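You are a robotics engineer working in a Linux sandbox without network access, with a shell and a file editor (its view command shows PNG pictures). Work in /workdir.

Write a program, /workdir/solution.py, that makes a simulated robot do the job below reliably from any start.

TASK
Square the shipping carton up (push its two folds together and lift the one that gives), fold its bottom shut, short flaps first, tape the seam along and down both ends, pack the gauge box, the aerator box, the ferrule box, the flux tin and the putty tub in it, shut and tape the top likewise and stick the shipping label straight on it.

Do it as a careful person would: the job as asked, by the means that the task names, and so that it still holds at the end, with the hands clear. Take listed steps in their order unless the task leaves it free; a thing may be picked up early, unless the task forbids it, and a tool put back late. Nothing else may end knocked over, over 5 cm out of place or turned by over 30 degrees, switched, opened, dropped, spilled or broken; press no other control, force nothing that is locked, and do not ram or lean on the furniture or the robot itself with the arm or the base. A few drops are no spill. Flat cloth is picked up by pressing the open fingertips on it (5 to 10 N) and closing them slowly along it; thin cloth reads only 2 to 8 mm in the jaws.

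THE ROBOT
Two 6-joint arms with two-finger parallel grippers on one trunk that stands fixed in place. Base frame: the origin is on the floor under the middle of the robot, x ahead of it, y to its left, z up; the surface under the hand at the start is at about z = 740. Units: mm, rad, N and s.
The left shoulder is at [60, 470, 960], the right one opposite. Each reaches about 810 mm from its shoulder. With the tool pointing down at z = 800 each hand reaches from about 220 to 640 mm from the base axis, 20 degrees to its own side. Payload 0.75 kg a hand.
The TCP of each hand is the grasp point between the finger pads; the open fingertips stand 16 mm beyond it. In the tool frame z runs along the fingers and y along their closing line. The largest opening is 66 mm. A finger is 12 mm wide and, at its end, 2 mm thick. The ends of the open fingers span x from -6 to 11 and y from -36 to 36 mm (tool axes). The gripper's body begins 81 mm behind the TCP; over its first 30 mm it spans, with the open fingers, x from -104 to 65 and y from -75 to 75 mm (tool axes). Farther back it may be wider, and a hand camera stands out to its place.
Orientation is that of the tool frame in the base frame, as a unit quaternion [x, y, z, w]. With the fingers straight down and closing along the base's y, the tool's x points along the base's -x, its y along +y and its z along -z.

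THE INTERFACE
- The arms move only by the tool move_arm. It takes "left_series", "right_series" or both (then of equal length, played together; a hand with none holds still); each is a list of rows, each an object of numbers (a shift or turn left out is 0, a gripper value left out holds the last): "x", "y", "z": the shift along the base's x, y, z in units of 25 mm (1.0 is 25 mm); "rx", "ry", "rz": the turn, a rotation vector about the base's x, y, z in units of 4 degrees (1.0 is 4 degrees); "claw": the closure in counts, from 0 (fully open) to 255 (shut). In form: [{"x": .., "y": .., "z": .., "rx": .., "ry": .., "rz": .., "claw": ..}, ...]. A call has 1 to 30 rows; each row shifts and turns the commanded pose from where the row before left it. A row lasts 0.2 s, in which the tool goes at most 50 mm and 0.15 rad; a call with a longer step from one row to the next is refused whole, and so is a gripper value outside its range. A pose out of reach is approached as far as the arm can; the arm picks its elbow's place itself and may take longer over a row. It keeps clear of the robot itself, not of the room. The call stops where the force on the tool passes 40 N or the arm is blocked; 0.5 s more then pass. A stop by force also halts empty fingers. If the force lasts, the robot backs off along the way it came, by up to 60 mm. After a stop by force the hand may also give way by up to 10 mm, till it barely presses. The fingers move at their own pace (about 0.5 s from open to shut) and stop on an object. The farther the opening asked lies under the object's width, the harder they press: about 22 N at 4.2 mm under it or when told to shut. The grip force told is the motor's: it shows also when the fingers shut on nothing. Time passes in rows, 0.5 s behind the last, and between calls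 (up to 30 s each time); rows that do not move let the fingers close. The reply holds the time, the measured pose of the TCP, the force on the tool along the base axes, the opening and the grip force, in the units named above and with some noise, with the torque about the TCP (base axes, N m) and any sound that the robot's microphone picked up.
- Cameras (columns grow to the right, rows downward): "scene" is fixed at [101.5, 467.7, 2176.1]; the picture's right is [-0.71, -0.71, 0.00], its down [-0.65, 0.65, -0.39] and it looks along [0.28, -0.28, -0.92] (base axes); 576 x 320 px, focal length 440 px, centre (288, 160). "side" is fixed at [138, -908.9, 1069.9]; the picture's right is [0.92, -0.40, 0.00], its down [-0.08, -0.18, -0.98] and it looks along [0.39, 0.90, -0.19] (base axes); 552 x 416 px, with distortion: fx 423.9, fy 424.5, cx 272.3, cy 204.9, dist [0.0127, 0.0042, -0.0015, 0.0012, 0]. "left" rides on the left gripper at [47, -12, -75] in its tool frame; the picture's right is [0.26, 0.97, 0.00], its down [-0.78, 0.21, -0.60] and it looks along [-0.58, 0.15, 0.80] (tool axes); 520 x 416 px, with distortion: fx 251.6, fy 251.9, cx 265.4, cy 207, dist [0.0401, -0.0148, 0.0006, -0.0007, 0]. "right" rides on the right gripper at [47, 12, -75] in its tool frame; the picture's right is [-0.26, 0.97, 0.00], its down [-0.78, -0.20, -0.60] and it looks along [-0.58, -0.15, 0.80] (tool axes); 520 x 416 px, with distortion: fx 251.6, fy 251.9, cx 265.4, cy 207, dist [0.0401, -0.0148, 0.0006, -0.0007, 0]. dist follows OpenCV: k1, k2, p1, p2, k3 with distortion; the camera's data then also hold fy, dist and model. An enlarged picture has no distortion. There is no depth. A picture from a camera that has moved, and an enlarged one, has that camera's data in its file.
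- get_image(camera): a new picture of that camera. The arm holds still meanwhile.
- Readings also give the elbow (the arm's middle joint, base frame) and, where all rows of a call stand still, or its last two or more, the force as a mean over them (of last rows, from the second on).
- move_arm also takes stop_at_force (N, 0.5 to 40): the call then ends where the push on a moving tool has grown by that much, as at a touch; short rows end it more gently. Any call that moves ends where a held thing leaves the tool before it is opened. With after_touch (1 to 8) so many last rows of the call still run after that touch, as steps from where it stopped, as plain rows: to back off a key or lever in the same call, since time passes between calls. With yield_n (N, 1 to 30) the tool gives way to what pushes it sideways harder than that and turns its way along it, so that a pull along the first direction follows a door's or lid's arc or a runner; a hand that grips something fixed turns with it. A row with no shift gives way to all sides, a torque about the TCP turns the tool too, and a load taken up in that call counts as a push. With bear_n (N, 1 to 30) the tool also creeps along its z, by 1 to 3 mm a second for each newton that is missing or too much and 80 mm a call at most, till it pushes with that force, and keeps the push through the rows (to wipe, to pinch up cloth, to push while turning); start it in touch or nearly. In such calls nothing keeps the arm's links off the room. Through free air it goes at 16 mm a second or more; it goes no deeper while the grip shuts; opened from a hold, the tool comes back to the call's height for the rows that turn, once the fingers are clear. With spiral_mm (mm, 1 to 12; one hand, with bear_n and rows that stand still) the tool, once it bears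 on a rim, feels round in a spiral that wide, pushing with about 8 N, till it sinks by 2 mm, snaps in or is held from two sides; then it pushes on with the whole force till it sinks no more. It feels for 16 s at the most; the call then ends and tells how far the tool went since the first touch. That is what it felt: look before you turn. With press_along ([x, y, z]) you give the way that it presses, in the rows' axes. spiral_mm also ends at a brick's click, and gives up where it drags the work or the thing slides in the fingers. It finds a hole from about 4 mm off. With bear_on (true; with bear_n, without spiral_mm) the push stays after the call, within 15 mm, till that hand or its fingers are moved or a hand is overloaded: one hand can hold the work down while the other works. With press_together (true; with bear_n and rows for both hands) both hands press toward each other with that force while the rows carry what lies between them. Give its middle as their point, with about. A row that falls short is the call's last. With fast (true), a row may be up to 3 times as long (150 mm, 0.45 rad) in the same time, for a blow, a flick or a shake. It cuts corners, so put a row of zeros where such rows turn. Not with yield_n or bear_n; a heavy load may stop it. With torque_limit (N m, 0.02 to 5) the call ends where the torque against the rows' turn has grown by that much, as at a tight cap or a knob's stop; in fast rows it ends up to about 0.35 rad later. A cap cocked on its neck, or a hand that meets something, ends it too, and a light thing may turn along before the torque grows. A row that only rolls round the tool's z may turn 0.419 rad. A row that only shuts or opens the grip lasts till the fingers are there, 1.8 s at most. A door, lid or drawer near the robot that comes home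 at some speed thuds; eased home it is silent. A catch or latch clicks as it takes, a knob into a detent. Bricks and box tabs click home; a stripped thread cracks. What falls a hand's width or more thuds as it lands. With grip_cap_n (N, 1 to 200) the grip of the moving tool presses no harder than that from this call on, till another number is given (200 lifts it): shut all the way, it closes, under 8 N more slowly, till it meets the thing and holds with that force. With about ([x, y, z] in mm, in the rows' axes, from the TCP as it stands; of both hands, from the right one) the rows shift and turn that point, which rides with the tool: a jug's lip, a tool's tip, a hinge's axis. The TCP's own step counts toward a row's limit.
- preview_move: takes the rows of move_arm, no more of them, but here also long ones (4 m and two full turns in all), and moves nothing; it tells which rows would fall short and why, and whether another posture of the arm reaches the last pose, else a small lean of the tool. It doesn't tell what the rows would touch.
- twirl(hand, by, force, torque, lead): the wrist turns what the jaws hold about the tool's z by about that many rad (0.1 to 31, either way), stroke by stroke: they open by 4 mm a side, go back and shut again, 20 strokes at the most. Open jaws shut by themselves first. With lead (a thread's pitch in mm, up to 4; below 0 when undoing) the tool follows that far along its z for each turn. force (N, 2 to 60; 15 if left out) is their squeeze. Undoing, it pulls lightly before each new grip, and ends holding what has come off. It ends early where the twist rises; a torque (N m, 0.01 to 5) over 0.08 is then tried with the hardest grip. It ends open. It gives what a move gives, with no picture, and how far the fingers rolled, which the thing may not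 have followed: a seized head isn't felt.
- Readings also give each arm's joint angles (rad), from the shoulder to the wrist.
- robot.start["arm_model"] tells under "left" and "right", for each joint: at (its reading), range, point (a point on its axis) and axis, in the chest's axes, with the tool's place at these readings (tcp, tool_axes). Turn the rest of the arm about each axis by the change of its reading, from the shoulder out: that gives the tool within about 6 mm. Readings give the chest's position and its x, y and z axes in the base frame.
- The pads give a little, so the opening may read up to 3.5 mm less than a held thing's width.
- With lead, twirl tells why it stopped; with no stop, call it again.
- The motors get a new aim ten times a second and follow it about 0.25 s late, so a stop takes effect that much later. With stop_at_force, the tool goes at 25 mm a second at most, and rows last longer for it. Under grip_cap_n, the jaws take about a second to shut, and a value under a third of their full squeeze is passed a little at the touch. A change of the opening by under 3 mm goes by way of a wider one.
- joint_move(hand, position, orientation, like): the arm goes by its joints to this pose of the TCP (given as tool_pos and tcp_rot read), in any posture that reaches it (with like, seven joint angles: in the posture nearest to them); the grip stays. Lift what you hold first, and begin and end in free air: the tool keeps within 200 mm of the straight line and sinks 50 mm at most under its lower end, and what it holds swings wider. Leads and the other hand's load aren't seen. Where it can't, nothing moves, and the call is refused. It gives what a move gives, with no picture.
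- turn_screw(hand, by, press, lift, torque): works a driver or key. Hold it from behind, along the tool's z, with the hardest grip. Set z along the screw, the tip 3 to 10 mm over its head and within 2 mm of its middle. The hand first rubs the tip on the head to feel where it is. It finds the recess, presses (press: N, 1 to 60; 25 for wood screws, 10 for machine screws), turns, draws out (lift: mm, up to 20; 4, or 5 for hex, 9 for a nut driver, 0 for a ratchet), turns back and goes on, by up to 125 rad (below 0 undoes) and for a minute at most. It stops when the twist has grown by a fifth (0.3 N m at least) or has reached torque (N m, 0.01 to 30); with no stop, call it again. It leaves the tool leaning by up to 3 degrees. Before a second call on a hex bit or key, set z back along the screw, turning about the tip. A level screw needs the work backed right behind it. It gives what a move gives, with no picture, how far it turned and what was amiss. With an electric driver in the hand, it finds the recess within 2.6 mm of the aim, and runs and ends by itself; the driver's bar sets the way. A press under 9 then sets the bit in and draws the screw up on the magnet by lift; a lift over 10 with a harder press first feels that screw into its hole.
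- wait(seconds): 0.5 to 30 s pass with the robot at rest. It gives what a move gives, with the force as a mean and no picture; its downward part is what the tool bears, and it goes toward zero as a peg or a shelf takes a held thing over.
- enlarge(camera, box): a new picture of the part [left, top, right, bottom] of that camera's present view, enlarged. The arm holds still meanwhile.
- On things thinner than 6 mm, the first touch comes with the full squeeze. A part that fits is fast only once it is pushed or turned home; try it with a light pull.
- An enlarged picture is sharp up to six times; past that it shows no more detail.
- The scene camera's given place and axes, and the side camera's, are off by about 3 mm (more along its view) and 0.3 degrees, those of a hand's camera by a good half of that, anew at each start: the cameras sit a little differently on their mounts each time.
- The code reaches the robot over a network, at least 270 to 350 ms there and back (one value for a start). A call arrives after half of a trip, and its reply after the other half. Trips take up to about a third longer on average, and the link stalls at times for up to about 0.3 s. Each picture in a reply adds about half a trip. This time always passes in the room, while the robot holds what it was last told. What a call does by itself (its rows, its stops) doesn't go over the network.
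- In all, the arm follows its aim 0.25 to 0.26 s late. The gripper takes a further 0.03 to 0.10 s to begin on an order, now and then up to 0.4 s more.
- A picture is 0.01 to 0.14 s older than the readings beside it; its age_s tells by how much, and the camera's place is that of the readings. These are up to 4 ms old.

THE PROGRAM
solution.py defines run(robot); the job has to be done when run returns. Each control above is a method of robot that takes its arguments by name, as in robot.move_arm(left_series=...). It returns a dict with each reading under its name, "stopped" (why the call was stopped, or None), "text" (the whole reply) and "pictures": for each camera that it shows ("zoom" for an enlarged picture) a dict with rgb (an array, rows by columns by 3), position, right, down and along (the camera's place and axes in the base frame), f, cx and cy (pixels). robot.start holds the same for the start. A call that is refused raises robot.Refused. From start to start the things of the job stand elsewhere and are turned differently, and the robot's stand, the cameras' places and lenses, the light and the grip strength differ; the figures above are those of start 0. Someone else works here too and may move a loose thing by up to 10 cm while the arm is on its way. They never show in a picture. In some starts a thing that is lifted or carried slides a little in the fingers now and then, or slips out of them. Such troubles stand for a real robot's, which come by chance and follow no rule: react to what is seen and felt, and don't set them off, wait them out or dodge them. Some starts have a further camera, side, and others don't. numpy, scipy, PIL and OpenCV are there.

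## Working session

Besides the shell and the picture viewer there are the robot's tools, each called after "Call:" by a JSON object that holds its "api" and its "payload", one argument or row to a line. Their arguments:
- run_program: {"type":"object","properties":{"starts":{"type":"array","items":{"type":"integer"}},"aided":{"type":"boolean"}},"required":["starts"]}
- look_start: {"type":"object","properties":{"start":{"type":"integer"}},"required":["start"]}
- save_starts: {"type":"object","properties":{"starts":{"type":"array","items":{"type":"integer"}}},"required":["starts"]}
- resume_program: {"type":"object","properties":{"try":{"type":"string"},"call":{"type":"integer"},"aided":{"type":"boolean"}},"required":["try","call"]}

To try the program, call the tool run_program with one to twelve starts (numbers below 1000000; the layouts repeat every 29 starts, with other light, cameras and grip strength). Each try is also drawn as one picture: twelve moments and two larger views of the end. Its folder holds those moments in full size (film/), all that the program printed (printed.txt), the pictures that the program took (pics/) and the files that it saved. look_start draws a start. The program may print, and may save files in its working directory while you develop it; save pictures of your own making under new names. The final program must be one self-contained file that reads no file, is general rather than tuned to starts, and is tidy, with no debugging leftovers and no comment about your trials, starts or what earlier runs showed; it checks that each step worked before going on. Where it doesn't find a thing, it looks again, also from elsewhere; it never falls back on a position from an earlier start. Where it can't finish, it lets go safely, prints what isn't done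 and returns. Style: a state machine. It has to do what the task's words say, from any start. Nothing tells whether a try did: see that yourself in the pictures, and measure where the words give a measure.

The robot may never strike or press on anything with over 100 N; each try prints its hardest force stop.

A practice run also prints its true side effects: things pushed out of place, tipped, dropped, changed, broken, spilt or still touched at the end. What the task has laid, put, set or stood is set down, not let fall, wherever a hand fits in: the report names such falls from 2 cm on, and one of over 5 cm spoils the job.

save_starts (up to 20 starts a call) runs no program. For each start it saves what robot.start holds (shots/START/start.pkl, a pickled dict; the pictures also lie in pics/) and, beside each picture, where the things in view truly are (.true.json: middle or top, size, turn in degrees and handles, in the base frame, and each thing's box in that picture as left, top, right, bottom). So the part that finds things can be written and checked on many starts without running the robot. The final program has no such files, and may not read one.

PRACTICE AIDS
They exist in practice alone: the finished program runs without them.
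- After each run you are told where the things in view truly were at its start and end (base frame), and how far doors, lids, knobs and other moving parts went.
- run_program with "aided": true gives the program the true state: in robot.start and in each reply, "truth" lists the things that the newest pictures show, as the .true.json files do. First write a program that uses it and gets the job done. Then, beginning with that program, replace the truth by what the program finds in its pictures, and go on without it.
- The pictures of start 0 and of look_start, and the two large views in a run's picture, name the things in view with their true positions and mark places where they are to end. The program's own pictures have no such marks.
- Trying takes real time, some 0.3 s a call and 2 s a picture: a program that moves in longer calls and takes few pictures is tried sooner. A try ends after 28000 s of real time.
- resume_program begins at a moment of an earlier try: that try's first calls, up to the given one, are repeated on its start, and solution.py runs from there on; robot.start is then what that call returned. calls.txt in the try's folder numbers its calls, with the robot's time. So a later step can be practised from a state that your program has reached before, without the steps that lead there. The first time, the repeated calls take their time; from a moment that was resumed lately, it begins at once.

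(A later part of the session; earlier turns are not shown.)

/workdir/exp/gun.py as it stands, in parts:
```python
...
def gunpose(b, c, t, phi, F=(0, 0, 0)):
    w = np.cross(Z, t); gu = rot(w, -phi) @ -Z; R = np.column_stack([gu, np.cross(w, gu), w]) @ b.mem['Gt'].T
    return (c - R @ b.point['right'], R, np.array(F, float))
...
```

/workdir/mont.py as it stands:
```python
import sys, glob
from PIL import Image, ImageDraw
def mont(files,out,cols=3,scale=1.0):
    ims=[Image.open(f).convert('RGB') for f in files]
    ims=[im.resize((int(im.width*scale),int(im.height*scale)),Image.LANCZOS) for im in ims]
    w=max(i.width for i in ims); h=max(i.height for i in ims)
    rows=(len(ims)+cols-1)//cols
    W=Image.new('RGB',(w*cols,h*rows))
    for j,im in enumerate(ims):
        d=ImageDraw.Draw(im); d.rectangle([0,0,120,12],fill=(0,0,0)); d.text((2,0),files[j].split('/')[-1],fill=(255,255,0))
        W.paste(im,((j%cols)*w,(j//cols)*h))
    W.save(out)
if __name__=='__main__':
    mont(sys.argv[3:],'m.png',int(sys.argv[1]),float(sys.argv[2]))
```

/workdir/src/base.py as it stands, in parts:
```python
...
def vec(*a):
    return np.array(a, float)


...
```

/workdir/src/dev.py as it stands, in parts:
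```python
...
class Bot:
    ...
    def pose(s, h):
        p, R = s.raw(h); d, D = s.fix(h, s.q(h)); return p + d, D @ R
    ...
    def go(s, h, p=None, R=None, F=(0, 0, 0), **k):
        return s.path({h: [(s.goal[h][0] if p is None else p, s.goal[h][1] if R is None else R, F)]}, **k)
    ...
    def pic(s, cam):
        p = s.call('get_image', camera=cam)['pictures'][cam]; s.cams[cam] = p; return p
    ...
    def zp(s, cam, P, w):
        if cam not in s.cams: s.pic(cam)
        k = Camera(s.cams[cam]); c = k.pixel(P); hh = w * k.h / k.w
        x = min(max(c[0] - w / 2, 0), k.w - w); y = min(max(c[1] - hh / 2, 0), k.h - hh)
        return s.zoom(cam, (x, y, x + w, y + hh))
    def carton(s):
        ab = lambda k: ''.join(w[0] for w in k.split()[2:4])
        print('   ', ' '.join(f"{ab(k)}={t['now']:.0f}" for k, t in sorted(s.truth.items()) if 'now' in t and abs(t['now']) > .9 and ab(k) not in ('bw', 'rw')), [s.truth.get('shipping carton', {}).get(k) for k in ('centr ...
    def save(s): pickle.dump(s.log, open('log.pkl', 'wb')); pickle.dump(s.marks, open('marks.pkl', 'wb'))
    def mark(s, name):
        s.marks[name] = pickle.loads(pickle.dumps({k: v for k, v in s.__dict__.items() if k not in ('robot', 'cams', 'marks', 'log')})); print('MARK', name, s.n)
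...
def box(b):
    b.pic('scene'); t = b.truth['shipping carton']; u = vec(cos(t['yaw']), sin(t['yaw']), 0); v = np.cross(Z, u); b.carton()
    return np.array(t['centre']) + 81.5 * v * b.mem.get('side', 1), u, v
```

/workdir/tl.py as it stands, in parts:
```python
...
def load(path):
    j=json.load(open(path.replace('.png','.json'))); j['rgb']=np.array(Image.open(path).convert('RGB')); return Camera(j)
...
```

```bash
cd /workdir && cat exp/sq2.py exp/e12.py exp/e13.py; cat mk.sh last.sh; ls runs; ls
```

```text
def theta(b): b.pic('scene'); b.carton(); return b.truth['shipping carton left wall']['now']
def spread(b, forces, top, hold, S=50):
    o, u, v = frame(b)
    RL = aim(-Z * sin(50) + u * cos(50), x=v)
    stop = lambda shift, F=(0, 0, 0), up=0: pt(o + (shift - 121) * u + (4 + up) * Z, RL, (5, 0, 16), F)
    def fold(th, r=170): return o + (120 + S) * u + 4 * Z + r * (u * cos(th) + Z * sin(th))
    RR = lambda el: aim(-Z * sin(el) - u * cos(el), x=u)
    push = lambda th, el, F=(0, 0, 0), out=0, r=170: pt(fold(th, r) + out * u + 4 * min(1, th / 40) * (u * sin(th) - Z * cos(th)), RR(el), (-4, 0, 10), F)
    b.enter('left', [up(stop(-10), 150), stop(0), stop(S)]); b.enter('right', [up(push(2, 60, out=15), 150), push(2, 60), push(2, 82), push(70, 45), push(100, 40)])
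    b.path({'left': [stop(-10, up=20)], 'right': [up(push(2, 60, out=15), 20)]}, claw={'left': 255}); b.settle()
    b.path({'left': [stop(-10, -2 * Z)], 'right': [up(push(2, 60, out=15), 1)]}, step=8, still=1)
    b.go('left', *stop(S, -2 * Z + 3 * u), step=10); b.go('left', *stop(S, -18 * Z + 10 * u), step=10, still=1)
    diag = lambda th, f: -f * unit((240 + 170 * cos(th)) * u + 170 * sin(th) * Z)
    for F in forces:
        b.path({'right': [push(2, 60, out=10), push(2, 60, -4 * u)]}, step=6, still=1)
        b.path({'right': [push(th, el, -f * F * u) for f, th, el in ((.7, 3, 62), (1, 4, 66), (1, 6, 72), (1, 8, 76), (.9, 12, 76))]}, step=5, turn=2, still=1); b.show(f'pushed{F}', ['right'])
        if theta(b) > 6: break
        b.go('right', *push(12, 76, out=15))
    A = [t for t in (18, 28, 38, 50, 62, 72, 80, 90, 100, 110) if t <= top]
    arc = lambda t: push(t, np.interp(t, [12, 38], [76, 45]), diag(t, np.interp(t, [18, 38, 70, 100], [6, 2, 3, 5])), r=np.interp(t, [30, 60], [170, 158]))
    b.path({'right': [arc(t) for t in A]}, step=10, still=1); b.show('arc', ['right']); b.zp('side', o + 45 * u + 70 * Z, 330); b.carton()
    if hold: b.call('wait', seconds=hold)
    b.path({'right': [push(t, 45, r=150) for t in np.linspace(top, 25, 6)[1:]] + [push(22, 45, r=190)], 'left': [stop(S, -4 * Z)]}, step=12)
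    b.path({'right': [up(push(22, 45, r=190), 120)], 'left': [stop(S - 15, up=20), stop(S - 40, up=150)]}); theta(b)
def flap(h, A, M, th, be, s=110, r=62, back=0, tool=None, tau=None):
    u, v, k = M.T; d = u * cos(th) + k * sin(th); n = (k * cos(th) - u * sin(th)) * SIGN[h]; tb = be if tool is None else tool
    fl = -1 if h == 'right' and tau is None else 1; tau = (17 if h == 'right' else 0) if tau is None else tau
    R = aim((v * cos(tb) - n * sin(tb)) * cos(tau) - d * sin(tau), x=-d * fl)
    return (A + (h == 'right') * 233 * u + s * d + 1.75 * n - 47.5 * v + r * (n * sin(be) - v * cos(be)) - back * R[:, 2], R)
def stand(b, C1, a1, over=138):
    th = b.truth['shipping carton left wall']['now']; o, u, v = frame(b); A = o - 116.5 * u + 3.5 * Z; M = np.column_stack([u, v, Z])
    look = lambda P, w=330: (b.zp('side', P, w), b.carton())
    da = math.degrees(math.atan2(np.cross(u, vec(cos(a1), sin(a1), 0))[2], u @ vec(cos(a1), sin(a1), 0)))
    def turned(h, k, th=None, lift=0, back=0):
        th = np.interp(k, [.3, .6, 1], [t1, max(t1, 70), 90]) if th is None else th
        N = rot(Z, da * k - max(0, th - 90) * .9) @ rot(u, -90 * k) @ M; c = (o + 81.5 * u * cos(t1)) * (1 - k) + C1 * k; c[2] = TABLE + lift + 136 * sin(90 * k) + 85 * cos(90 * k) * sin(th)
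        return flap(h, c - 116.5 * N[:, 0] - 81.5 * (N[:, 0] * cos(th) + N[:, 2] * sin(th)), N, th, 15 + 5 * k if h == 'left' else 15 - 5 * k, back=back)
    tilt = np.interp(th, [20, 60], [35, 15]); t1 = max(th, 62)
    first = lambda back: flap('left', A, M, th, 0, r=78, back=back, tool=tilt)
    rest = lambda h: [turned(h, k, lift=15) for k in (0, .3, .6, 1)] + [turned(h, 1, over, 15)]
    b.enter('left', [up(first(50), 100), first(50), first(0), flap('left', A, M, t1, 15)] + rest('left'))
    b.go('left', *first(45), claw={'left': 70}); b.settle(['left']); b.go('left', *first(0), step=8, still=1); b.show('in', ['left']); look(o - 100 * v + 50 * Z, 200)
    b.go('left', *flap('left', A, M, th, tilt * .6, tool=tilt, r=68), step=8); b.claw('left', 255); b.show('shut', ['left'])
    b.path({'left': [flap('left', A, M, t, np.interp(t, [th, t1 + .1], [tilt, 15]), r=66) for t in np.linspace(th, t1, 5)]}, step=12, still=1); b.show('raised', ['left']); look(o + 50 * Z)
    second = lambda back: flap('right', A, M, t1, 0, r=62, back=back, tool=15)
    b.enter('right', [up(second(70), 80), second(70), second(0)] + rest('right'))
    b.go('right', *second(60), claw={'right': 0}); b.settle(['right']); b.go('right', *second(0), step=10); b.go('right', *flap('right', A, M, t1, 15), claw={'right': 255}, step=5, still=2); b.show('both'); look(o + 50 * Z)
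    both = lambda *a, **k: {h: [turned(h, *a, **k)] for h in SIDES}
    b.path({h: [turned(h, k, lift=15) for k in (0, .15, .3, .5)] for h in SIDES}, step=15, turn=5); b.show('half'); look(C1 + 140 * Z)
    b.path({h: [turned(h, k, lift=15) for k in (.7, .85, 1)] for h in SIDES}, step=15, turn=5); b.show('hang'); look(C1 + 140 * Z)
    b.path({h: [turned(h, 1, t, 15) for t in np.linspace(90, over, 5)] for h in SIDES}, step=15, turn=5, still=2); b.show('over'); theta(b)
    b.path({h: [turned(h, 1, t, 15) for t in np.linspace(over, 90, 5)] for h in SIDES}, step=15, turn=5)
    b.path(both(1, lift=-2), step=5, still=1); b.path(both(1, lift=-2), claw={h: 100 for h in SIDES}, still=2); b.path(both(1, back=50), step=15); look(C1 + 140 * Z); b.mark('upright')

def place(b, C1, a1):
    C, u, v = box(b); th = b.truth['shipping carton left wall']['now']; da = math.degrees(math.atan2(np.cross(u, vec(cos(a1), sin(a1), 0))[2], u @ vec(cos(a1), sin(a1), 0)))
    def at(h, k, be, lift=0, back=0):
        uu = rot(Z, da * k) @ u; N = np.column_stack([uu, -Z, np.cross(Z, uu)]); t = th + (90 - th) * k; c = C + k * (C1 - C) * vec(1, 1, 0) + lift * Z
        return flap(h, c - 116.5 * uu - 81.5 * (uu * cos(t) + N[:, 2] * sin(t)), N, t, be, s=81.5, back=back, tau=-10)
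    b.path({h: [(vec(330, SIGN[h] * 280, 1080), b.goal[h][1])] for h in SIDES})
    for h in SIDES: b.enter(h, [(vec(330, SIGN[h] * 280, 1080), at(h, 0, 15)[1]), at(h, 0, 15, back=75), at(h, 0, 15), at(h, 1, 20)]); b.go(h, *at(h, 0, 15, back=75))
    b.path({h: [at(h, 0, 12, back=45)] for h in SIDES}, claw={h: 0 for h in SIDES}); b.settle(); b.path({h: [at(h, 0, 12)] for h in SIDES}, step=10); b.path({h: [at(h, 0, 12)] for h in SIDES}, claw={h: 255 for h in SIDES}, still=3); b.show('regrip')
    b.path({h: [at(h, 0, 15, 12), at(h, 1, 20, 12), at(h, 1, 20, -2)] for h in SIDES}, step=12, turn=4, still=1); b.path({h: [at(h, 1, 20, -2)] for h in SIDES}, claw={h: 50 for h in SIDES}, still=2)
    b.path({h: [at(h, 1, 20, back=50)] for h in SIDES}, step=15); b.zp('side', C1 + 140 * Z, 300); b.carton(); b.mark('placed')
def ang(b, name): return b.truth[f'shipping carton {name} flap']['now']
def lean(d, e): return aim(d * cos(e) - Z * sin(e), x=-(d * sin(e) + Z * cos(e)))
def close(b, end='bottom'):
    C, u, v = box(b); O = vec(C[0], C[1], C[2] + 50.5); look = lambda: (b.zp('side', O, 200), b.carton()); see = lambda: (b.pic('scene'), b.carton())
    P = lambda i, j, z: O + i * u + j * v + z * Z
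    def L(d, j, z, g, F=0, e=45): return pt(P(d - 116.5, j, z), lean(u, e), (9, 0, 16), -F * Z) + (g,)
    def Rs(d, z, g=66): return pt(P(116.5 - d + g / 2, 33, z), lean(v, 65), (2, 0, 16)) + (g,)
    def Rl(j, z, F=0, i=35, e=45): return pt(P(i, j - 83, z), lean(v, e), (6, 0, 16), -F * Z) + (30,)
    arc = [(-18, 60), (-4, 60), (22, 54), (35, 33), (32, 10), (25, -6)]
    squeeze = [Rs(35, -33), Rs(19, -33, 21)]
    near = [Rl(-22, 60), Rl(-4, 60), Rl(22, 57), Rl(42, 43), Rl(52, 22), Rl(50, 3.5, 8)]
    far = [L(25, 83 - 33 - j, z, 66, F) for j, z, F in ((-25, 58, 0), (20, 58, 0), (42, 44, 0), (52, 22, 0), (50, 3.5, 10))]
    b.enter('left', [L(-70, 38, 130, 20), L(-18, 38, 60, 20), L(25, 38, -10, 20)] + far); b.enter('right', [Rs(-40, 150), Rs(-30, 60)] + squeeze + [Rs(35, 130), Rl(-30, 130)] + near)
    b.path({'left': [L(-40, 38, 60, 20), L(-18, 38, 60, 20)], 'right': [Rs(-40, 60), Rs(-28, 60)]}); b.settle()
    b.path({'left': [L(d, 38, z, 20) for d, z in arc], 'right': [Rs(d - 3 - 8 * max(0, z - 36) / 24, z) for d, z in arc]}, step=12, still=1); b.show('short'); look()
    b.path({'left': [L(22, 38, -12, 20, 10)]}, step=6)
    b.path({'right': squeeze[:1]}, step=8, still=1); b.show('deep'); see()
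    b.path({'right': squeeze[1:]}, step=2, still=2); b.show('squeeze', ['right']); look(); b.call('wait', seconds=15); b.carton()
    b.path({'right': [Rs(35, -33), Rs(35, 20), Rs(35, 125)]}, step=15); see()
    if ang(b, 'right ' + end) < 84 and not DRY: return False
    b.mark('shorts')
    b.path({'right': [Rl(-30, 125), near[0]]}); b.settle(['right'])
    b.path({'right': near[1:]}, step=8, still=1); b.show('near'); look()
    if ang(b, 'front ' + end) < 80 and not DRY: return False
    b.path({'left': [L(20, 38, 8, 20), L(-30, 38, 40, 20), L(-30, 75, 58, 66), far[0]]}, step=20)
    b.path({'left': far[1:]}, step=8, still=1); b.show('far'); look()
    if ang(b, 'back ' + end) < 80 and not DRY: return False
    b.path({'right': [Rl(40, 40), Rl(-60, 120)]}); see(); b.mark('hold'); return True
def run(robot):
    global RESUME
    RESUME = ('018_start15', 'placed') if not DRY else None; b = Bot(robot)
    try:
        if close(b): take_gun(b, 52); tape(b, -25)
    finally: b.save()
DRY = False
def ang(b, name): return b.truth[f'shipping carton {name} flap']['now']
def lean(d, e): return aim(d * cos(e) - Z * sin(e), x=-(d * sin(e) + Z * cos(e)))
class Top:
    def __init__(s, b):
        s.C, s.u, s.v = box(b); s.O = s.C + 50.5 * Z
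    def P(s, i, j, z): return s.O + i * s.u + j * s.v + z * Z
def squeeze(b, gap, sg=-1):
    k = Top(b); u, v = k.u, k.v
    def Rs(d, z, g=66): return pt(k.P(sg * (116.5 - d + g / 2), 33, z), lean(v, 65), (2, 0, 16)) + (g,)
    b.path({'right': [Rs(35, 125), Rs(35, 40)]}); b.settle(['right']); b.path({'right': [Rs(35, -33)]}, step=10, still=1)
    b.path({'right': [Rs(gap - 2, -33, gap)]}, step=3, still=2); b.show('squeeze', ['right']); b.call('wait', seconds=12); b.pic('scene'); b.carton()
    b.path({'right': [Rs(35, -33), Rs(35, 20), Rs(35, 125)]}, step=15)
def longs(b, end='bottom'):
    k = Top(b); u, v = k.u, k.v; look = lambda: (b.zp('side', k.O, 200), b.carton())
    def at(h, a, r=60, F=0, out=0):
        i = -SIGN[h] * v; n = Z * sin(a) - i * cos(a); p = k.O - 83 * i + r * (Z * cos(a) + i * sin(a)) + (2 + out) * n
        if h == 'left': return pt(p - 45 * u + n * 8 * cos(a), lean(u, 45), (9 * sin(a), 0, 16), -F * n) + (0,)
        return pt(p - 55 * u, lean(v, 45), (6 * sin(a), 0, 16), -F * n) + (40,)
    b.path({h: [up(at(h, 0, out=20), 65), at(h, 0, out=20), at(h, 0, out=8)] for h in SIDES}); b.settle()
    b.path({h: [at(h, 0, F=2), at(h, 15, F=5), at(h, 30, F=6)] for h in SIDES}, step=8, still=3); b.show('long30'); look()
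    if min(ang(b, 'front ' + end), ang(b, 'back ' + end)) < 20 and not DRY:
        b.path({h: [at(h, 0, out=20), up(at(h, 0, out=20), 65)] for h in SIDES}, step=15); b.by('left', -150 * u); return False
    b.path({h: [at(h, a, r, F) for a, r, F in ((45, 60, 6), (60, 60, 6), (75, 58, 7), (90, 55, 9))] for h in SIDES}, step=8, still=1); b.show('long90'); look(); b.call('wait', seconds=12)
    b.path({h: [at(h, 70, F=3), at(h, 45), at(h, 35), up(at(h, 35), 50)] for h in SIDES}, step=12); b.by('right', -120 * v + 30 * Z); b.mark('long')
    k = Top(b); L = lambda z, F=0: pt(k.P(-85, 0, z), lean(u, 45), (9, 0, 16), -F * Z) + (66,)
    b.path({'left': [L(100), L(70)]}); b.settle(['left']); b.path({'left': [L(30, 4), L(3.5, 14)]}, step=8, still=1); b.show('hold', ['left']); look(); b.mark('hold')
    return min(ang(b, 'front ' + end), ang(b, 'back ' + end)) > 84
def run(robot):
    global RESUME
    RESUME = ('020_start15', 'shorts') if not DRY else None; b = Bot(robot)
    try:
        k = Top(b)
        if DRY: b.enter('left', [(k.P(-100, 38, 30), lean(k.u, 45))]); b.enter('right', [(k.P(100, 38, 130), lean(k.v, 65))])
        b.path({'left': [(k.P(-125, 38, 40), lean(k.u, 45)), (k.P(-230, 110, 110), lean(k.u, 45))]})
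        for gap in (40, 34, 29, 24, 20):
            squeeze(b, gap)
            if longs(b): take_gun(b, 52); tape(b, -25); break
            if 'long' in b.marks: break
    finally: b.save()
DRY = False
#!/bin/bash
cd /workdir; cat src/base.py src/kin.py src/cam.py src/dev.py "$@" > solution.py; python3 -m py_compile solution.py
#!/bin/bash
# usage: last.sh cols scale [pattern]
cd /workdir; rm -f m.png; d=$(ls -d runs/* | tail -1); echo $d; date
[ -z "$NOP" ] && cut -c1-230 $d/printed.txt
f=$(ls $d/pics/*.png | grep -v '/000_' | grep -E "${3:-.}" | tail -${4:-30}); echo $f | sed "s#$d/pics/##g"; python3 mont.py $1 $2 $f
003_start0
004_start0
005_start18
006_start18
007_start18
008_start15
008_start18
008_start7
009_start15
009_start18
009_start7
010_start15
010_start18
011_start15
011_start18
011_start7
012_start15
012_start18
012_start7
013_start15
013_start18
014_start15
015_start15
016_start15
016_start18
016_start7
017_start15
018_start15
019_start15
020_start15
021_start15
022_start15
023_start15
024_start15
025_start15
__pycache__
cal.pkl
dry.py
dryr.py
exp
last.sh
m.png
m0.png
m1.png
m2.png
mk.sh
mont.py
pics
runs
shots
solution.py
src
start0
t1.py
t10.py
t11.py
t12.py
t13.py
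t2.py
t3.py
t4.py
t5.py
t6.py
t7.py
t8.py
t9.py
t_look.py
tl.py
```

```bash
cd /workdir && python3 -c "
import json
d=json.load(open('shots/15/pics/000_scene.true.json'))
for t in d['things']: print(t)
print([k for k in d])
"; ls shots/15 shots/15/pics; cat runs/025_start15/printed.txt | tail -20
```

```text
{'name': 'shipping carton', 'centre': [488.0, -7.0, 742.0], 'size': [240.0, 101.0, 4.0], 'yaw': -87.0, 'tilt': 0, 'foot_top_z': [740.0, 743.0]}
{'name': 'gauge box', 'centre': [335.0, 358.0, 758.0], 'size': [78.0, 54.0, 36.0], 'yaw': 168.0, 'tilt': 0, 'foot_top_z': [740.0, 776.0], 'box': [148, 175, 184, 203]}
{'name': 'shipping carton inside', 'top': [443.0, -10.0, 828.0], 'size': [228.0, 158.0], 'yaw': -87.0}
{'name': 'aerator box', 'centre': [601.0, 275.0, 755.0], 'size': [60.0, 45.0, 30.0], 'yaw': -17.0, 'tilt': 0, 'foot_top_z': [740.0, 770.0], 'box': [212, 84, 239, 113]}
{'name': 'ferrule box', 'centre': [498.0, 234.0, 754.0], 'size': [70.0, 40.0, 28.0], 'yaw': 122.0, 'tilt': 0, 'foot_top_z': [740.0, 768.0], 'box': [214, 126, 244, 149]}
{'name': 'flux tin', 'centre': [503.0, 367.0, 752.0], 'size': [54.0, 54.0, 24.0], 'yaw': -37.0, 'tilt': 0, 'foot_top_z': [740.0, 764.0], 'box': [178, 116, 194, 135]}
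{'name': 'putty tub', 'centre': [379.0, 246.0, 759.0], 'size': [54.0, 54.0, 38.0], 'yaw': 8.0, 'tilt': 0, 'foot_top_z': [740.0, 778.0], 'box': [203, 167, 223, 189]}
{'name': 'shipping label', 'centre': [698.0, -391.0, 815.0], 'size': [76.0, 114.0, 0.0], 'yaw': -83.0, 'tilt': 0, 'foot_top_z': [814.0, 816.0], 'box': [466, 94, 497, 140]}
{'name': 'shipping carton front bottom flap', 'centre': [394.0, -12.0, 742.0], 'handles': [[357.0, 25.0, 742.0]], 'moves': 'turns', 'axis': [-0.05, 1.0, 0.0], 'pivot': [437.0, -10.0, 742.0], 'now': 0.0, 'shut_open': [90.0, 0.0], 'box': [262, 203, 318, 217]}
{'name': 'shipping carton left bottom flap', 'centre': [396.0, 23.0, 749.0], 'handles': [[363.0, -6.0, 750.0]], 'moves': 'turns', 'axis': [0.05, -1.0, 0.03], 'pivot': [439.0, 25.0, 749.0], 'now': 0.0, 'shut_open': [90.0, 0.0], 'box': [262, 172, 313, 213]}
{'name': 'shipping carton back bottom flap', 'centre': [402.0, -182.0, 752.0], 'handles': [[370.0, -222.0, 752.0]], 'moves': 'turns', 'axis': [0.05, -1.0, 0.0], 'pivot': [446.0, -180.0, 752.0], 'now': 0.0, 'shut_open': [90.0, 0.0], 'box': [354, 190, 420, 236]}
{'name': 'shipping carton left wall', 'centre': [486.0, 28.0, 749.0], 'moves': 'turns', 'axis': [-1.0, -0.05, 0.0], 'pivot': [490.0, -57.0, 750.0], 'now': 2.0, 'shut_open': [90.0, 0.0], 'box': [268, 138, 331, 180]}
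{'name': 'shipping carton right bottom flap', 'centre': [408.0, -217.0, 745.0], 'handles': [[372.0, -191.0, 744.0]], 'moves': 'turns', 'axis': [-0.05, 1.0, -0.03], 'pivot': [451.0, -215.0, 745.0], 'now': -0.0, 'shut_open': [90.0, 0.0]}
{'name': 'shipping carton back wall', 'centre': [496.0, -177.0, 752.0], 'moves': 'turns', 'axis': [-1.0, -0.05, 0.0], 'pivot': [502.0, -297.0, 750.0], 'now': 178.0, 'shut_open': [90.0, 0.0], 'box': [344, 153, 427, 204]}
{'name': 'shipping carton right wall', 'centre': [498.0, -212.0, 745.0], 'moves': 'turns', 'axis': [-1.0, -0.05, 0.0], 'pivot': [494.0, -127.0, 743.0], 'now': 2.0, 'shut_open': [90.0, 0.0]}
{'name': 'shipping carton left top flap', 'centre': [576.0, 32.0, 749.0], 'handles': [[611.0, 34.0, 749.0]], 'moves': 'turns', 'axis': [-0.05, 1.0, -0.03], 'pivot': [533.0, 30.0, 749.0], 'now': 0.0, 'shut_open': [90.0, 0.0], 'box': [277, 109, 342, 149]}
['time_s', 'things']
shots/15:
pics
start.pkl

shots/15/pics:
000_left.json
000_left.png
000_left.true.json
000_right.json
000_right.png
000_right.true.json
000_scene.json
000_scene.png
000_scene.true.json
000_side.json
000_side.png
000_side.true.json
    bb=90 fb=90 lb=90 lw=90 rb=90 [[412.0, -196.0, 876.0], -27.0, 90]
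207 (-34, 12, -20.82758620689655) roller [-4. -7. 14.] F [8. 8. 6.] w 22.0 ['rip']
210 (-28, 12, -21.655172413793103) roller [ 1. -6. 14.] F [8. 8. 6.] w 22.0 []
212 (-20, 12, -22.758620689655174) roller [ 7. -6. 14.] F [9. 7. 6.] w 22.0 []
214 (-10, 12, -24.137931034482758) roller [19. -6. 13.] F [8. 8. 6.] w 22.0 ['rip']
216 (0, 12, -25.517241379310345) roller [29. -7. 13.] F [7. 6. 3.] w 22.0 []
218 (15, 12, -27.586206896551722) roller [47. -8. 13.] F [6. 6. 2.] w 22.0 ['rip']
220 (30, 12, -29.655172413793103) roller [62. -7. 12.] F [6. 8. 2.] w 22.0 ['rip']
```

View /workdir/start0/pics/000_scene.png

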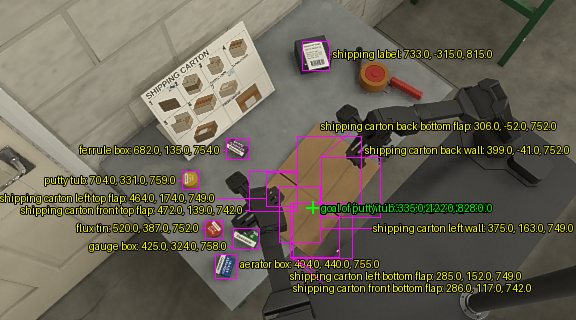

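```bash
cd /workdir && cat > exp/e15.py <<'EOF'
def heard(r): return [l[7:] for l in r['text'].split('\n') if l.startswith('heard')]
def run(robot):
    global RESUME
    RESUME = ('024_start15', 'side'); b = Bot(robot)
    try:
        h = 'right'; C, u, v = box(b); O = vec(C[0], C[1], C[2] + 54.2); t = -u; w = np.cross(Z, t)
        off = np.zeros(4)
        def step(s, z, phi, F, pic=False, free=(1, 1, 0), **k):
            p, R, F = gunpose(b, O + (s + off[0]) * t + off[1] * w + (z + off[2]) * Z, t, phi, F)
            r = b.go(h, p, R, F, **k); p, R = b.pose(h); c = p + R @ b.point[h] - O; G = R @ b.mem['Gt']
            e = vec(c @ t - s, c @ w, c[2] - z); off[:3] -= .7 * e * np.array(free)
            print(b.n, (s, z, phi), 'roller', vec(c @ t, c @ w, c[2]).round(), 'phi', round(math.degrees(math.atan2(G[:, 0] @ t, -G[2, 0]))), 'w', (G[:, 2] @ np.column_stack([t, Z]) * 57).round(), 'F', (np.array(b.r['right_contact_force']) @ np.column_stack([t, w, Z])).round(), b.r['right_gripper_width'], heard(r), off.round())
            if pic: b.zp('side', O + (c @ t) * t + (c[2] - 5) * Z, 100); b.carton()
            return 'snap' in r['text']
        for s in (-34, -28, -20, -10):
            step(s, 12, round(-20 - (s + 40) * 20 / 145), 2 * t - 6 * Z, step=6, free=(0, 0, 0))
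        off[0] = -28; off[1] = -6 if v @ w < 0 else 6
        step(60, 12, -30, 2 * t - 6 * Z, step=6)
        step(100, 12, -38, 2 * t - 6 * Z, True, step=6)
        step(118, 12, -42, 2 * t - 5 * Z, True, step=5); b.mark('edge')
        step(138, 10, -46, 2 * t, True, step=5)
        step(138, -5, -48, -2 * Z, True, free=(1, 1, 1), step=5)
        step(132, -15, -50, -4 * t - 2 * Z, True, free=(0, 1, 1), step=4)
        step(132, -40, -50, -4 * t - 2 * Z, True, free=(0, 1, 1), step=4)
        step(132, -62, -50, -4 * t - 2 * Z, True, free=(0, 1, 1), step=4); b.mark('end')
        for s, z, phi in ((132, -64, -44), (133, -64, -38), (135, -64, -32), (138, -64, -26), (141, -64, -20)):
            if step(s, z, phi, -5 * t - 2 * Z, True, free=(0, 1, 1), step=4, turn=2): break
        step(170, -50, -30, 0 * Z, True, step=5); b.zp('scene', O, 150); b.mark('cut')
        print({k: v for k, v in b.truth.items() if 'tape' in k})
    finally: b.save()
EOF
./mk.sh exp/top.py exp/gun.py exp/e15.py
```

```text
(no output)
```

Call:
{"api": "resume_program", "payload": {
  "try": "024_start15",
  "call": 205,
  "aided": true
}}

```text
start 15: the program ran to its end; ended at 508 s after 34 calls; force stops 0; side effects: sold carton back bottom is still touched; sold gun is still touched; picture: runs/026_start15/film.png
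truly, at the start (base frame, mm): shipping carton middle [488.0, -7.0, 742.0], turned -87.0 degrees; gauge box middle [335.0, 358.0, 758.0], turned 168.0 degrees; shipping carton inside top [443.0, -10.0, 828.0], turned -87.0 degrees; aerator box middle [601.0, 275.0, 755.0], turned -17.0 degrees; ferrule box middle [498.0, 234.0, 754.0], turned 122.0 degrees; flux tin middle [503.0, 367.0, 752.0], turned -37.0 degrees; putty tub middle [379.0, 246.0, 759.0], turned 8.0 degrees; shipping label middle [698.0, -391.0, 815.0], turned -83.0 degrees; shipping carton front bottom flap middle [394.0, -12.0, 742.0], turned to 0.0 degrees (shut 90.0, open 0.0); shipping carton left bottom flap middle [396.0, 23.0, 749.0], turned to 0.0 degrees (shut 90.0, open 0.0); shipping carton back bottom flap middle [402.0, -182.0, 752.0], turned to 0.0 degrees (shut 90.0, open 0.0); shipping carton left wall middle [486.0, 28.0, 749.0], turned to 2.0 degrees (shut 90.0, open 0.0); shipping carton right bottom flap middle [408.0, -217.0, 745.0], turned to -0.0 degrees (shut 90.0, open 0.0); shipping carton back wall middle [496.0, -177.0, 752.0], turned to 178.0 degrees (shut 90.0, open 0.0); shipping carton right wall middle [498.0, -212.0, 745.0], turned to 2.0 degrees (shut 90.0, open 0.0); shipping carton left top flap middle [576.0, 32.0, 749.0], turned to 0.0 degrees (shut 90.0, open 0.0)
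truly, at the end (base frame, mm): shipping carton middle [399.0, -220.0, 873.0], turned -27.0 degrees; gauge box middle [335.0, 358.0, 758.0], turned 168.0 degrees; shipping carton inside top [439.0, -143.0, 917.0], turned -27.0 degrees; aerator box middle [601.0, 275.0, 755.0], turned -17.0 degrees; ferrule box middle [498.0, 180.0, 754.0], turned 124.0 degrees; flux tin middle [503.0, 367.0, 752.0], turned -37.0 degrees; putty tub middle [379.0, 246.0, 759.0], turned 8.0 degrees; shipping label middle [698.0, -391.0, 815.0], turned -83.0 degrees; shipping carton back bottom flap middle [459.0, -104.0, 923.0], turned to 90.2 degrees (shut 90.0, open 0.0); shipping carton back wall middle [479.0, -66.0, 873.0], turned to 90.2 degrees (shut 90.0, open 0.0); red tape gun middle [304.0, -83.0, 1041.0], turned -51.0 degrees; shipping carton left bottom flap middle [369.0, -107.0, 919.0], turned to 90.1 degrees (shut 90.0, open 0.0); shipping carton front bottom flap middle [419.0, -182.0, 923.0], turned to 90.3 degrees (shut 90.0, open 0.0); shipping carton right bottom flap middle [509.0, -179.0, 919.0], turned to 90.2 degrees (shut 90.0, open 0.0); shipping carton left wall middle [331.0, -87.0, 873.0], turned to 89.8 degrees (shut 90.0, open 0.0); shipping carton back top flap middle [485.0, -54.0, 781.0], turned to -17.9 degrees (shut 90.0, open 0.0)
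truly, parts that move: shipping carton front bottom flap turns from 90 (shut) to 0 (open) degrees: 0 at the start, 0 to 90.3 on the way, 90.3 at the end; shipping carton left bottom flap turns from 90 (shut) to 0 (open) degrees: 0 at the start, 0 to 90.3 on the way, 90.1 at the end; shipping carton back bottom flap turns from 90 (shut) to 0 (open) degrees: 0 at the start, 0 to 90.3 on the way, 90.2 at the end; shipping carton left wall turns from 90 (shut) to 0 (open) degrees: 2 at the start, 2 to 89.8 on the way, 89.8 at the end; shipping carton right bottom flap turns from 90 (shut) to 0 (open) degrees: -0 at the start, -0 to 90.3 on the way, 90.2 at the end; shipping carton back wall turns from 90 (shut) to 0 (open) degrees: 178 at the start, 90.2 to 178 on the way, 90.2 at the end; shipping carton right wall turns from 90 (shut) to 0 (open) degrees: 2 at the start, 2 to 89.8 on the way, 89.8 at the end; shipping carton left top flap turns from 90 (shut) to 0 (open) degrees: 0 at the start, 0 to 0 on the way, 0 at the end
[412.0, -196.0, 876.0], -27.0, 90]
215 (118, 12, -42) roller [114.   2.  10.] phi -39 w [1. 3.] F [-2.  4. -0.] 21.9 ['rip'] [-29. -10.   0.   0.]
    bb=90 fb=90 lb=90 lw=90 rb=90 [[412.0, -196.0, 876.0], -27.0, 90]
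MARK edge 216
217 (138, 10, -46) roller [132.  -3.  16.] phi -44 w [-0.  2.] F [-5. 10. -6.] 21.5 [] [-25.  -8.   0.   0.]
    bb=90 fb=90 lb=90 lw=90 rb=90 [[412.0, -196.0, 876.0], -27.0, 90]
219 (138, -5, -48) roller [129.  -4.  11.] phi -47 w [-0.  2.] F [ 0. -1.  5.] 21.5 [] [-18.  -6. -11.   0.]
    bb=90 fb=90 lb=90 lw=90 rb=90 [[412.0, -196.0, 876.0], -27.0, 90]
221 (132, -15, -50) roller [103.  -3.   8.] phi -53 w [-0.  2.] F [ 2. -1.  8.] 21.9 ['rip'] [-18.  -4. -27.   0.]
    bb=90 fb=90 lb=90 lw=90 rb=90 [[412.0, -196.0, 876.0], -27.0, 90]
223 (132, -40, -50) roller [ 91.  -6. -13.] phi -56 w [-1.  2.] F [ 1. -3. 13.] 24.8 ['rip'] [-18.   0. -46.   0.]
    bb=90 fb=90 lb=90 lw=90 rb=90 [[411.0, -196.0, 876.0], -27.0, 90]
225 (132, -62, -50) roller [ 91.  -0. -55.] phi -56 w [-2.  2.] F [ 2. -4. 15.] 35.3 ['rip'] [-18.   0. -51.   0.]
    bb=90 bt=-10 fb=90 lb=90 lw=90 rb=90 [[404.0, -211.0, 875.0], -27.0, 90]
MARK end 226
227 (132, -64, -44) roller [ 87.  -2. -58.] phi -51 w [-2.  2.] F [ 5. -7. 12.] 37.5 [] [-18.   2. -56.   0.]
    bb=90 bt=-11 fb=90 lb=90 lw=90 rb=90 [[404.0, -211.0, 875.0], -27.0, 90]
229 (133, -64, -38) roller [ 84.   1. -60.] phi -46 w [-3.  2.] F [ 4. -2. 12.] 39.1 [] [-18.   1. -59.   0.]
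    bb=90 bt=-12 fb=90 lb=90 lw=90 rb=90 [[403.0, -213.0, 875.0], -27.0, 90]
231 (135, -64, -32) roller [ 87.  -1. -65.] phi -40 w [-4.  1.] F [ 6. -4. 13.] 41.5 [] [-18.   2. -58.   0.]
    bb=90 bt=-17 fb=90 lb=90 lw=90 rb=90 [[400.0, -219.0, 873.0], -27.0, 90]
233 (138, -64, -26) roller [ 84.  -1. -67.] phi -34 w [-4.  1.] F [ 4. -0. 10.] 42.5 [] [-18.   2. -56.   0.]
    bb=90 bt=-18 fb=90 lb=90 lw=90 rb=90 [[399.0, -220.0, 873.0], -27.0, 90]
235 (141, -64, -20) roller [ 81.   0. -65.] phi -28 w [-4.  1.] F [ 2. -1. 10.] 42.0 [] [-18.   2. -55.   0.]
    bb=90 bt=-18 fb=90 lb=90 lw=90 rb=90 [[399.0, -220.0, 873.0], -27.0, 90]
237 (170, -50, -30) roller [137.   7. -73.] phi -33 w [-1.  2.] F [-6.  7.  2.] 39.3 [] [  5.  -3. -55.   0.]
    bb=90 bt=-18 fb=90 lb=90 lw=90 rb=90 [[399.0, -220.0, 873.0], -27.0, 90]
MARK cut 239
{'red tape gun': {'name': 'red tape gun', 'centre': [304.0, -83.0, 1041.0], 'size': [307.0, 125.0, 58.0], 'yaw': -51.0, 'tilt': 55, 'foot_top_z': [914.0, 1167.0], 'handles': [[238.0, -20.0, 1070.0]]}}
```

```bash
cd /workdir && ./last.sh 4 0.7 zoom
```

```text
runs/026_start15
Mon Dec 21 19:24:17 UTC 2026
    bb=90 fb=90 lb=90 lw=90 rb=90 [[412.0, -196.0, 876.0], -27.0, 90]
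207 (-34, 12, -21) roller [-5.  6. 14.] phi -17 w [0. 3.] F [ -4. -11.   6.] 22.0 ['rip'] [0. 0. 0. 0.]
208 (-28, 12, -22) roller [ 2.  7. 14.] phi -18 w [0. 3.] F [ -4. -11.   6.] 22.0 [] [0. 0. 0. 0.]
209 (-20, 12, -23) roller [ 8.  6. 14.] phi -19 w [0. 3.] F [ -5. -11.   6.] 22.0 [] [0. 0. 0. 0.]
210 (-10, 12, -24) roller [20.  5. 13.] phi -20 w [1. 3.] F [-4. -9.  4.] 22.0 ['rip'] [0. 0. 0. 0.]
211 (60, 12, -30) roller [68.  3. 12.] phi -26 w [0. 3.] F [-2. -5.  0.] 22.0 ['rip'] [-34.  -8.   0.   0.]
212 (100, 12, -38) roller [97.  1. 11.] phi -35 w [1. 2.] F [-2. -1.  4.] 21.9 ['rip'] [-32.  -9.   0.   0.]
    bb=90 fb=90 lb=90 lw=90 rb=90 [[412.0, -196.0, 876.0], -27.0, 90]
215 (118, 12, -42) roller [114.   2.  10.] phi -39 w [1. 3.] F [-2.  4. -0.] 21.9 ['rip'] [-29. -10.   0.   0.]
    bb=90 fb=90 lb=90 lw=90 rb=90 [[412.0, -196.0, 876.0], -27.0, 90]
MARK edge 216
217 (138, 10, -46) roller [132.  -3.  16.] phi -44 w [-0.  2.] F [-5. 10. -6.] 21.5 [] [-25.  -8.   0.   0.]
    bb=90 fb=90 lb=90 lw=90 rb=90 [[412.0, -196.0, 876.0], -27.0, 90]
219 (138, -5, -48) roller [129.  -4.  11.] phi -47 w [-0.  2.] F [ 0. -1.  5.] 21.5 [] [-18.  -6. -11.   0.]
    bb=90 fb=90 lb=90 lw=90 rb=90 [[412.0, -196.0, 876.0], -27.0, 90]
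221 (132, -15, -50) roller [103.  -3.   8.] phi -53 w [-0.  2.] F [ 2. -1.  8.] 21.9 ['rip'] [-18.  -4. -27.   0.]
    bb=90 fb=90 lb=90 lw=90 rb=90 [[412.0, -196.0, 876.0], -27.0, 90]
223 (132, -40, -50) roller [ 91.  -6. -13.] phi -56 w [-1.  2.] F [ 1. -3. 13.] 24.8 ['rip'] [-18.   0. -46.   0.]
    bb=90 fb=90 lb=90 lw=90 rb=90 [[411.0, -196.0, 876.0], -27.0, 90]
225 (132, -62, -50) roller [ 91.  -0. -55.] phi -56 w [-2.  2.] F [ 2. -4. 15.] 35.3 ['rip'] [-18.   0. -51.   0.]
    bb=90 bt=-10 fb=90 lb=90 lw=90 rb=90 [[404.0, -211.0, 875.0], -27.0, 90]
MARK end 226
227 (132, -64, -44) roller [ 87.  -2. -58.] phi -51 w [-2.  2.] F [ 5. -7. 12.] 37.5 [] [-18.   2. -56.   0.]
    bb=90 bt=-11 fb=90 lb=90 lw=90 rb=90 [[404.0, -211.0, 875.0], -27.0, 90]
229 (133, -64, -38) roller [ 84.   1. -60.] phi -46 w [-3.  2.] F [ 4. -2. 12.] 39.1 [] [-18.   1. -59.   0.]
    bb=90 bt=-12 fb=90 lb=90 lw=90 rb=90 [[403.0, -213.0, 875.0], -27.0, 90]
231 (135, -64, -32) roller [ 87.  -1. -65.] phi -40 w [-4.  1.] F [ 6. -4. 13.] 41.5 [] [-18.   2. -58.   0.]
    bb=90 bt=-17 fb=90 lb=90 lw=90 rb=90 [[400.0, -219.0, 873.0], -27.0, 90]
233 (138, -64, -26) roller [ 84.  -1. -67.] phi -34 w [-4.  1.] F [ 4. -0. 10.] 42.5 [] [-18.   2. -56.   0.]
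    bb=90 bt=-18 fb=90 lb=90 lw=90 rb=90 [[399.0, -220.0, 873.0], -27.0, 90]
235 (141, -64, -20) roller [ 81.   0. -65.] phi -28 w [-4.  1.] F [ 2. -1. 10.] 42.0 [] [-18.   2. -55.   0.]
    bb=90 bt=-18 fb=90 lb=90 lw=90 rb=90 [[399.0, -220.0, 873.0], -27.0, 90]
237 (170, -50, -30) roller [137.   7. -73.] phi -33 w [-1.  2.] F [-6.  7.  2.] 39.3 [] [  5.  -3. -55.   0.]
    bb=90 bt=-18 fb=90 lb=90 lw=90 rb=90 [[399.0, -220.0, 873.0], -27.0, 90]
MARK cut 239
{'red tape gun': {'name': 'red tape gun', 'centre': [304.0, -83.0, 1041.0], 'size': [307.0, 125.0, 58.0], 'yaw': -51.0, 'tilt': 55, 'foot_top_z': [914.0, 1167.0], 'handles': [[238.0, -20.0, 1070.0]]}}
249_zoom.png 258_zoom.png 260_zoom.png 262_zoom.png 264_zoom.png 267_zoom.png 269_zoom.png 271_zoom.png 273_zoom.png 275_zoom.png 277_zoom.png 279_zoom.png 281_zoom.png 283_zoom.png 284_zoom.png
```

View /workdir/m.png

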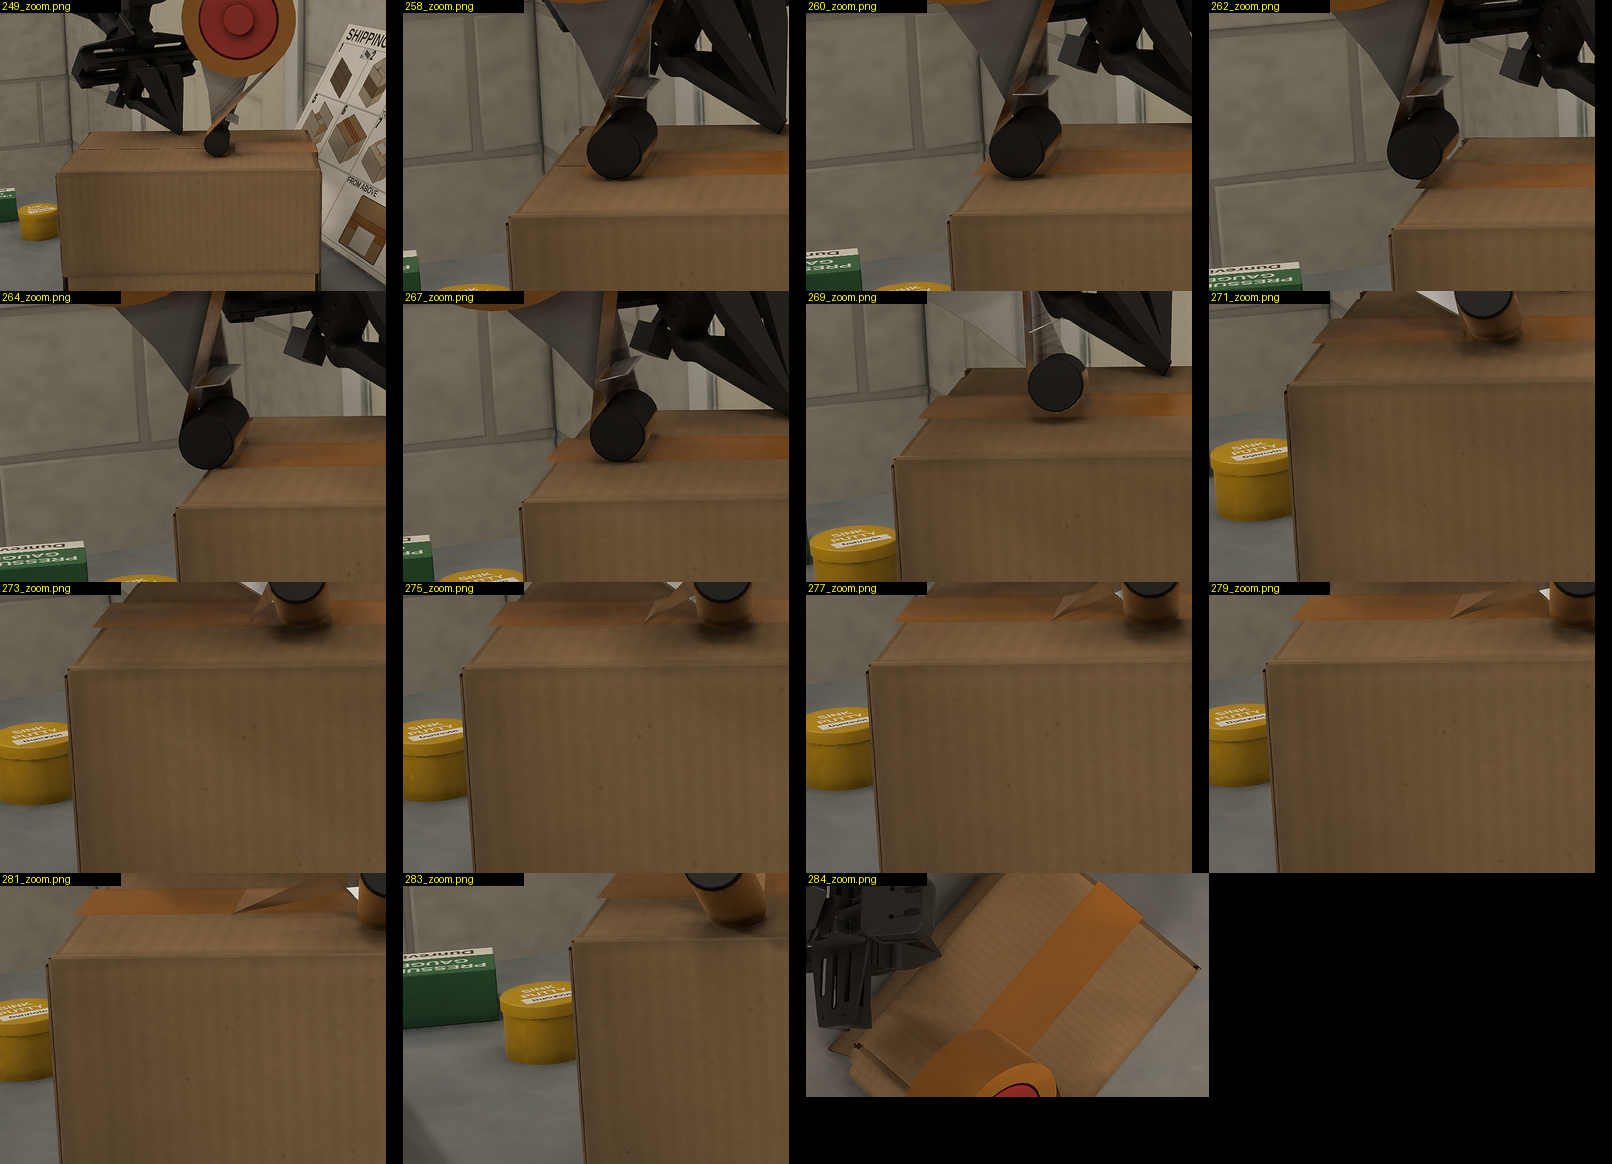

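```bash
cd /workdir && cat > exp/e15.py <<'EOF'
def heard(r): return [l[7:] for l in r['text'].split('\n') if l.startswith('heard')]
def run(robot):
    global RESUME
    RESUME = ('026_start15', 'edge'); b = Bot(robot)
    try:
        h = 'right'; C, u, v = box(b); O = vec(C[0], C[1], C[2] + 54.2); t = -u; w = np.cross(Z, t)
        off = vec(-29, -10, 0)
        def step(s, z, phi, F, pic=False, free=(1, 1, 0), **k):
            p, R, F = gunpose(b, O + (s + off[0]) * t + off[1] * w + (z + off[2]) * Z, t, phi, F)
            r = b.go(h, p, R, F, **k); p, R = b.pose(h); c = p + R @ b.point[h] - O; G = R @ b.mem['Gt']
            e = vec(c @ t - s, c @ w, c[2] - z); off[:3] -= .7 * e * np.array(free)
            print(b.n, (s, z, phi), 'roller', vec(c @ t, c @ w, c[2]).round(), 'phi', round(math.degrees(math.atan2(G[:, 0] @ t, -G[2, 0]))), 'w', (G[:, 2] @ np.column_stack([t, Z]) * 57).round(), 'F', (np.array(b.r['right_contact_force']) @ np.column_stack([t, w, Z])).round(), b.r['right_gripper_width'], heard(r), off.round())
            if pic: b.zp('side', O + (c @ t) * t + (c[2] - 5) * Z, 100); b.carton()
            return 'snap' in r['text']
        step(150, 10, -46, 3 * t, True, step=5, free=(1, 1, 0))
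        step(150, -10, -50, 1 * t - 3 * Z, True, free=(0, 1, 1), step=5)
        step(146, -30, -52, -3 * Z, True, free=(0, 1, 1), step=5)
        step(132, -30, -52, -4 * t - 3 * Z, True, free=(0, 1, 1), step=4)
        step(132, -62, -52, -4 * t - 3 * Z, True, free=(0, 1, 1), step=4); b.mark('end')
        for s, z, phi in ((132, -64, -44), (133, -64, -38), (135, -64, -32), (138, -64, -26), (141, -64, -20)):
            if step(s, z, phi, -5 * t - 2 * Z, True, free=(0, 1, 1), step=4, turn=2): break
        step(180, -50, -30, 0 * Z, True, step=5); b.zp('scene', O, 150); b.mark('cut'); b.pic('right')
        print({k: v for k, v in b.truth.items() if 'tape' in k})
    finally: b.save()
EOF
./mk.sh exp/top.py exp/gun.py exp/e15.py
```

```text
(no output)
```

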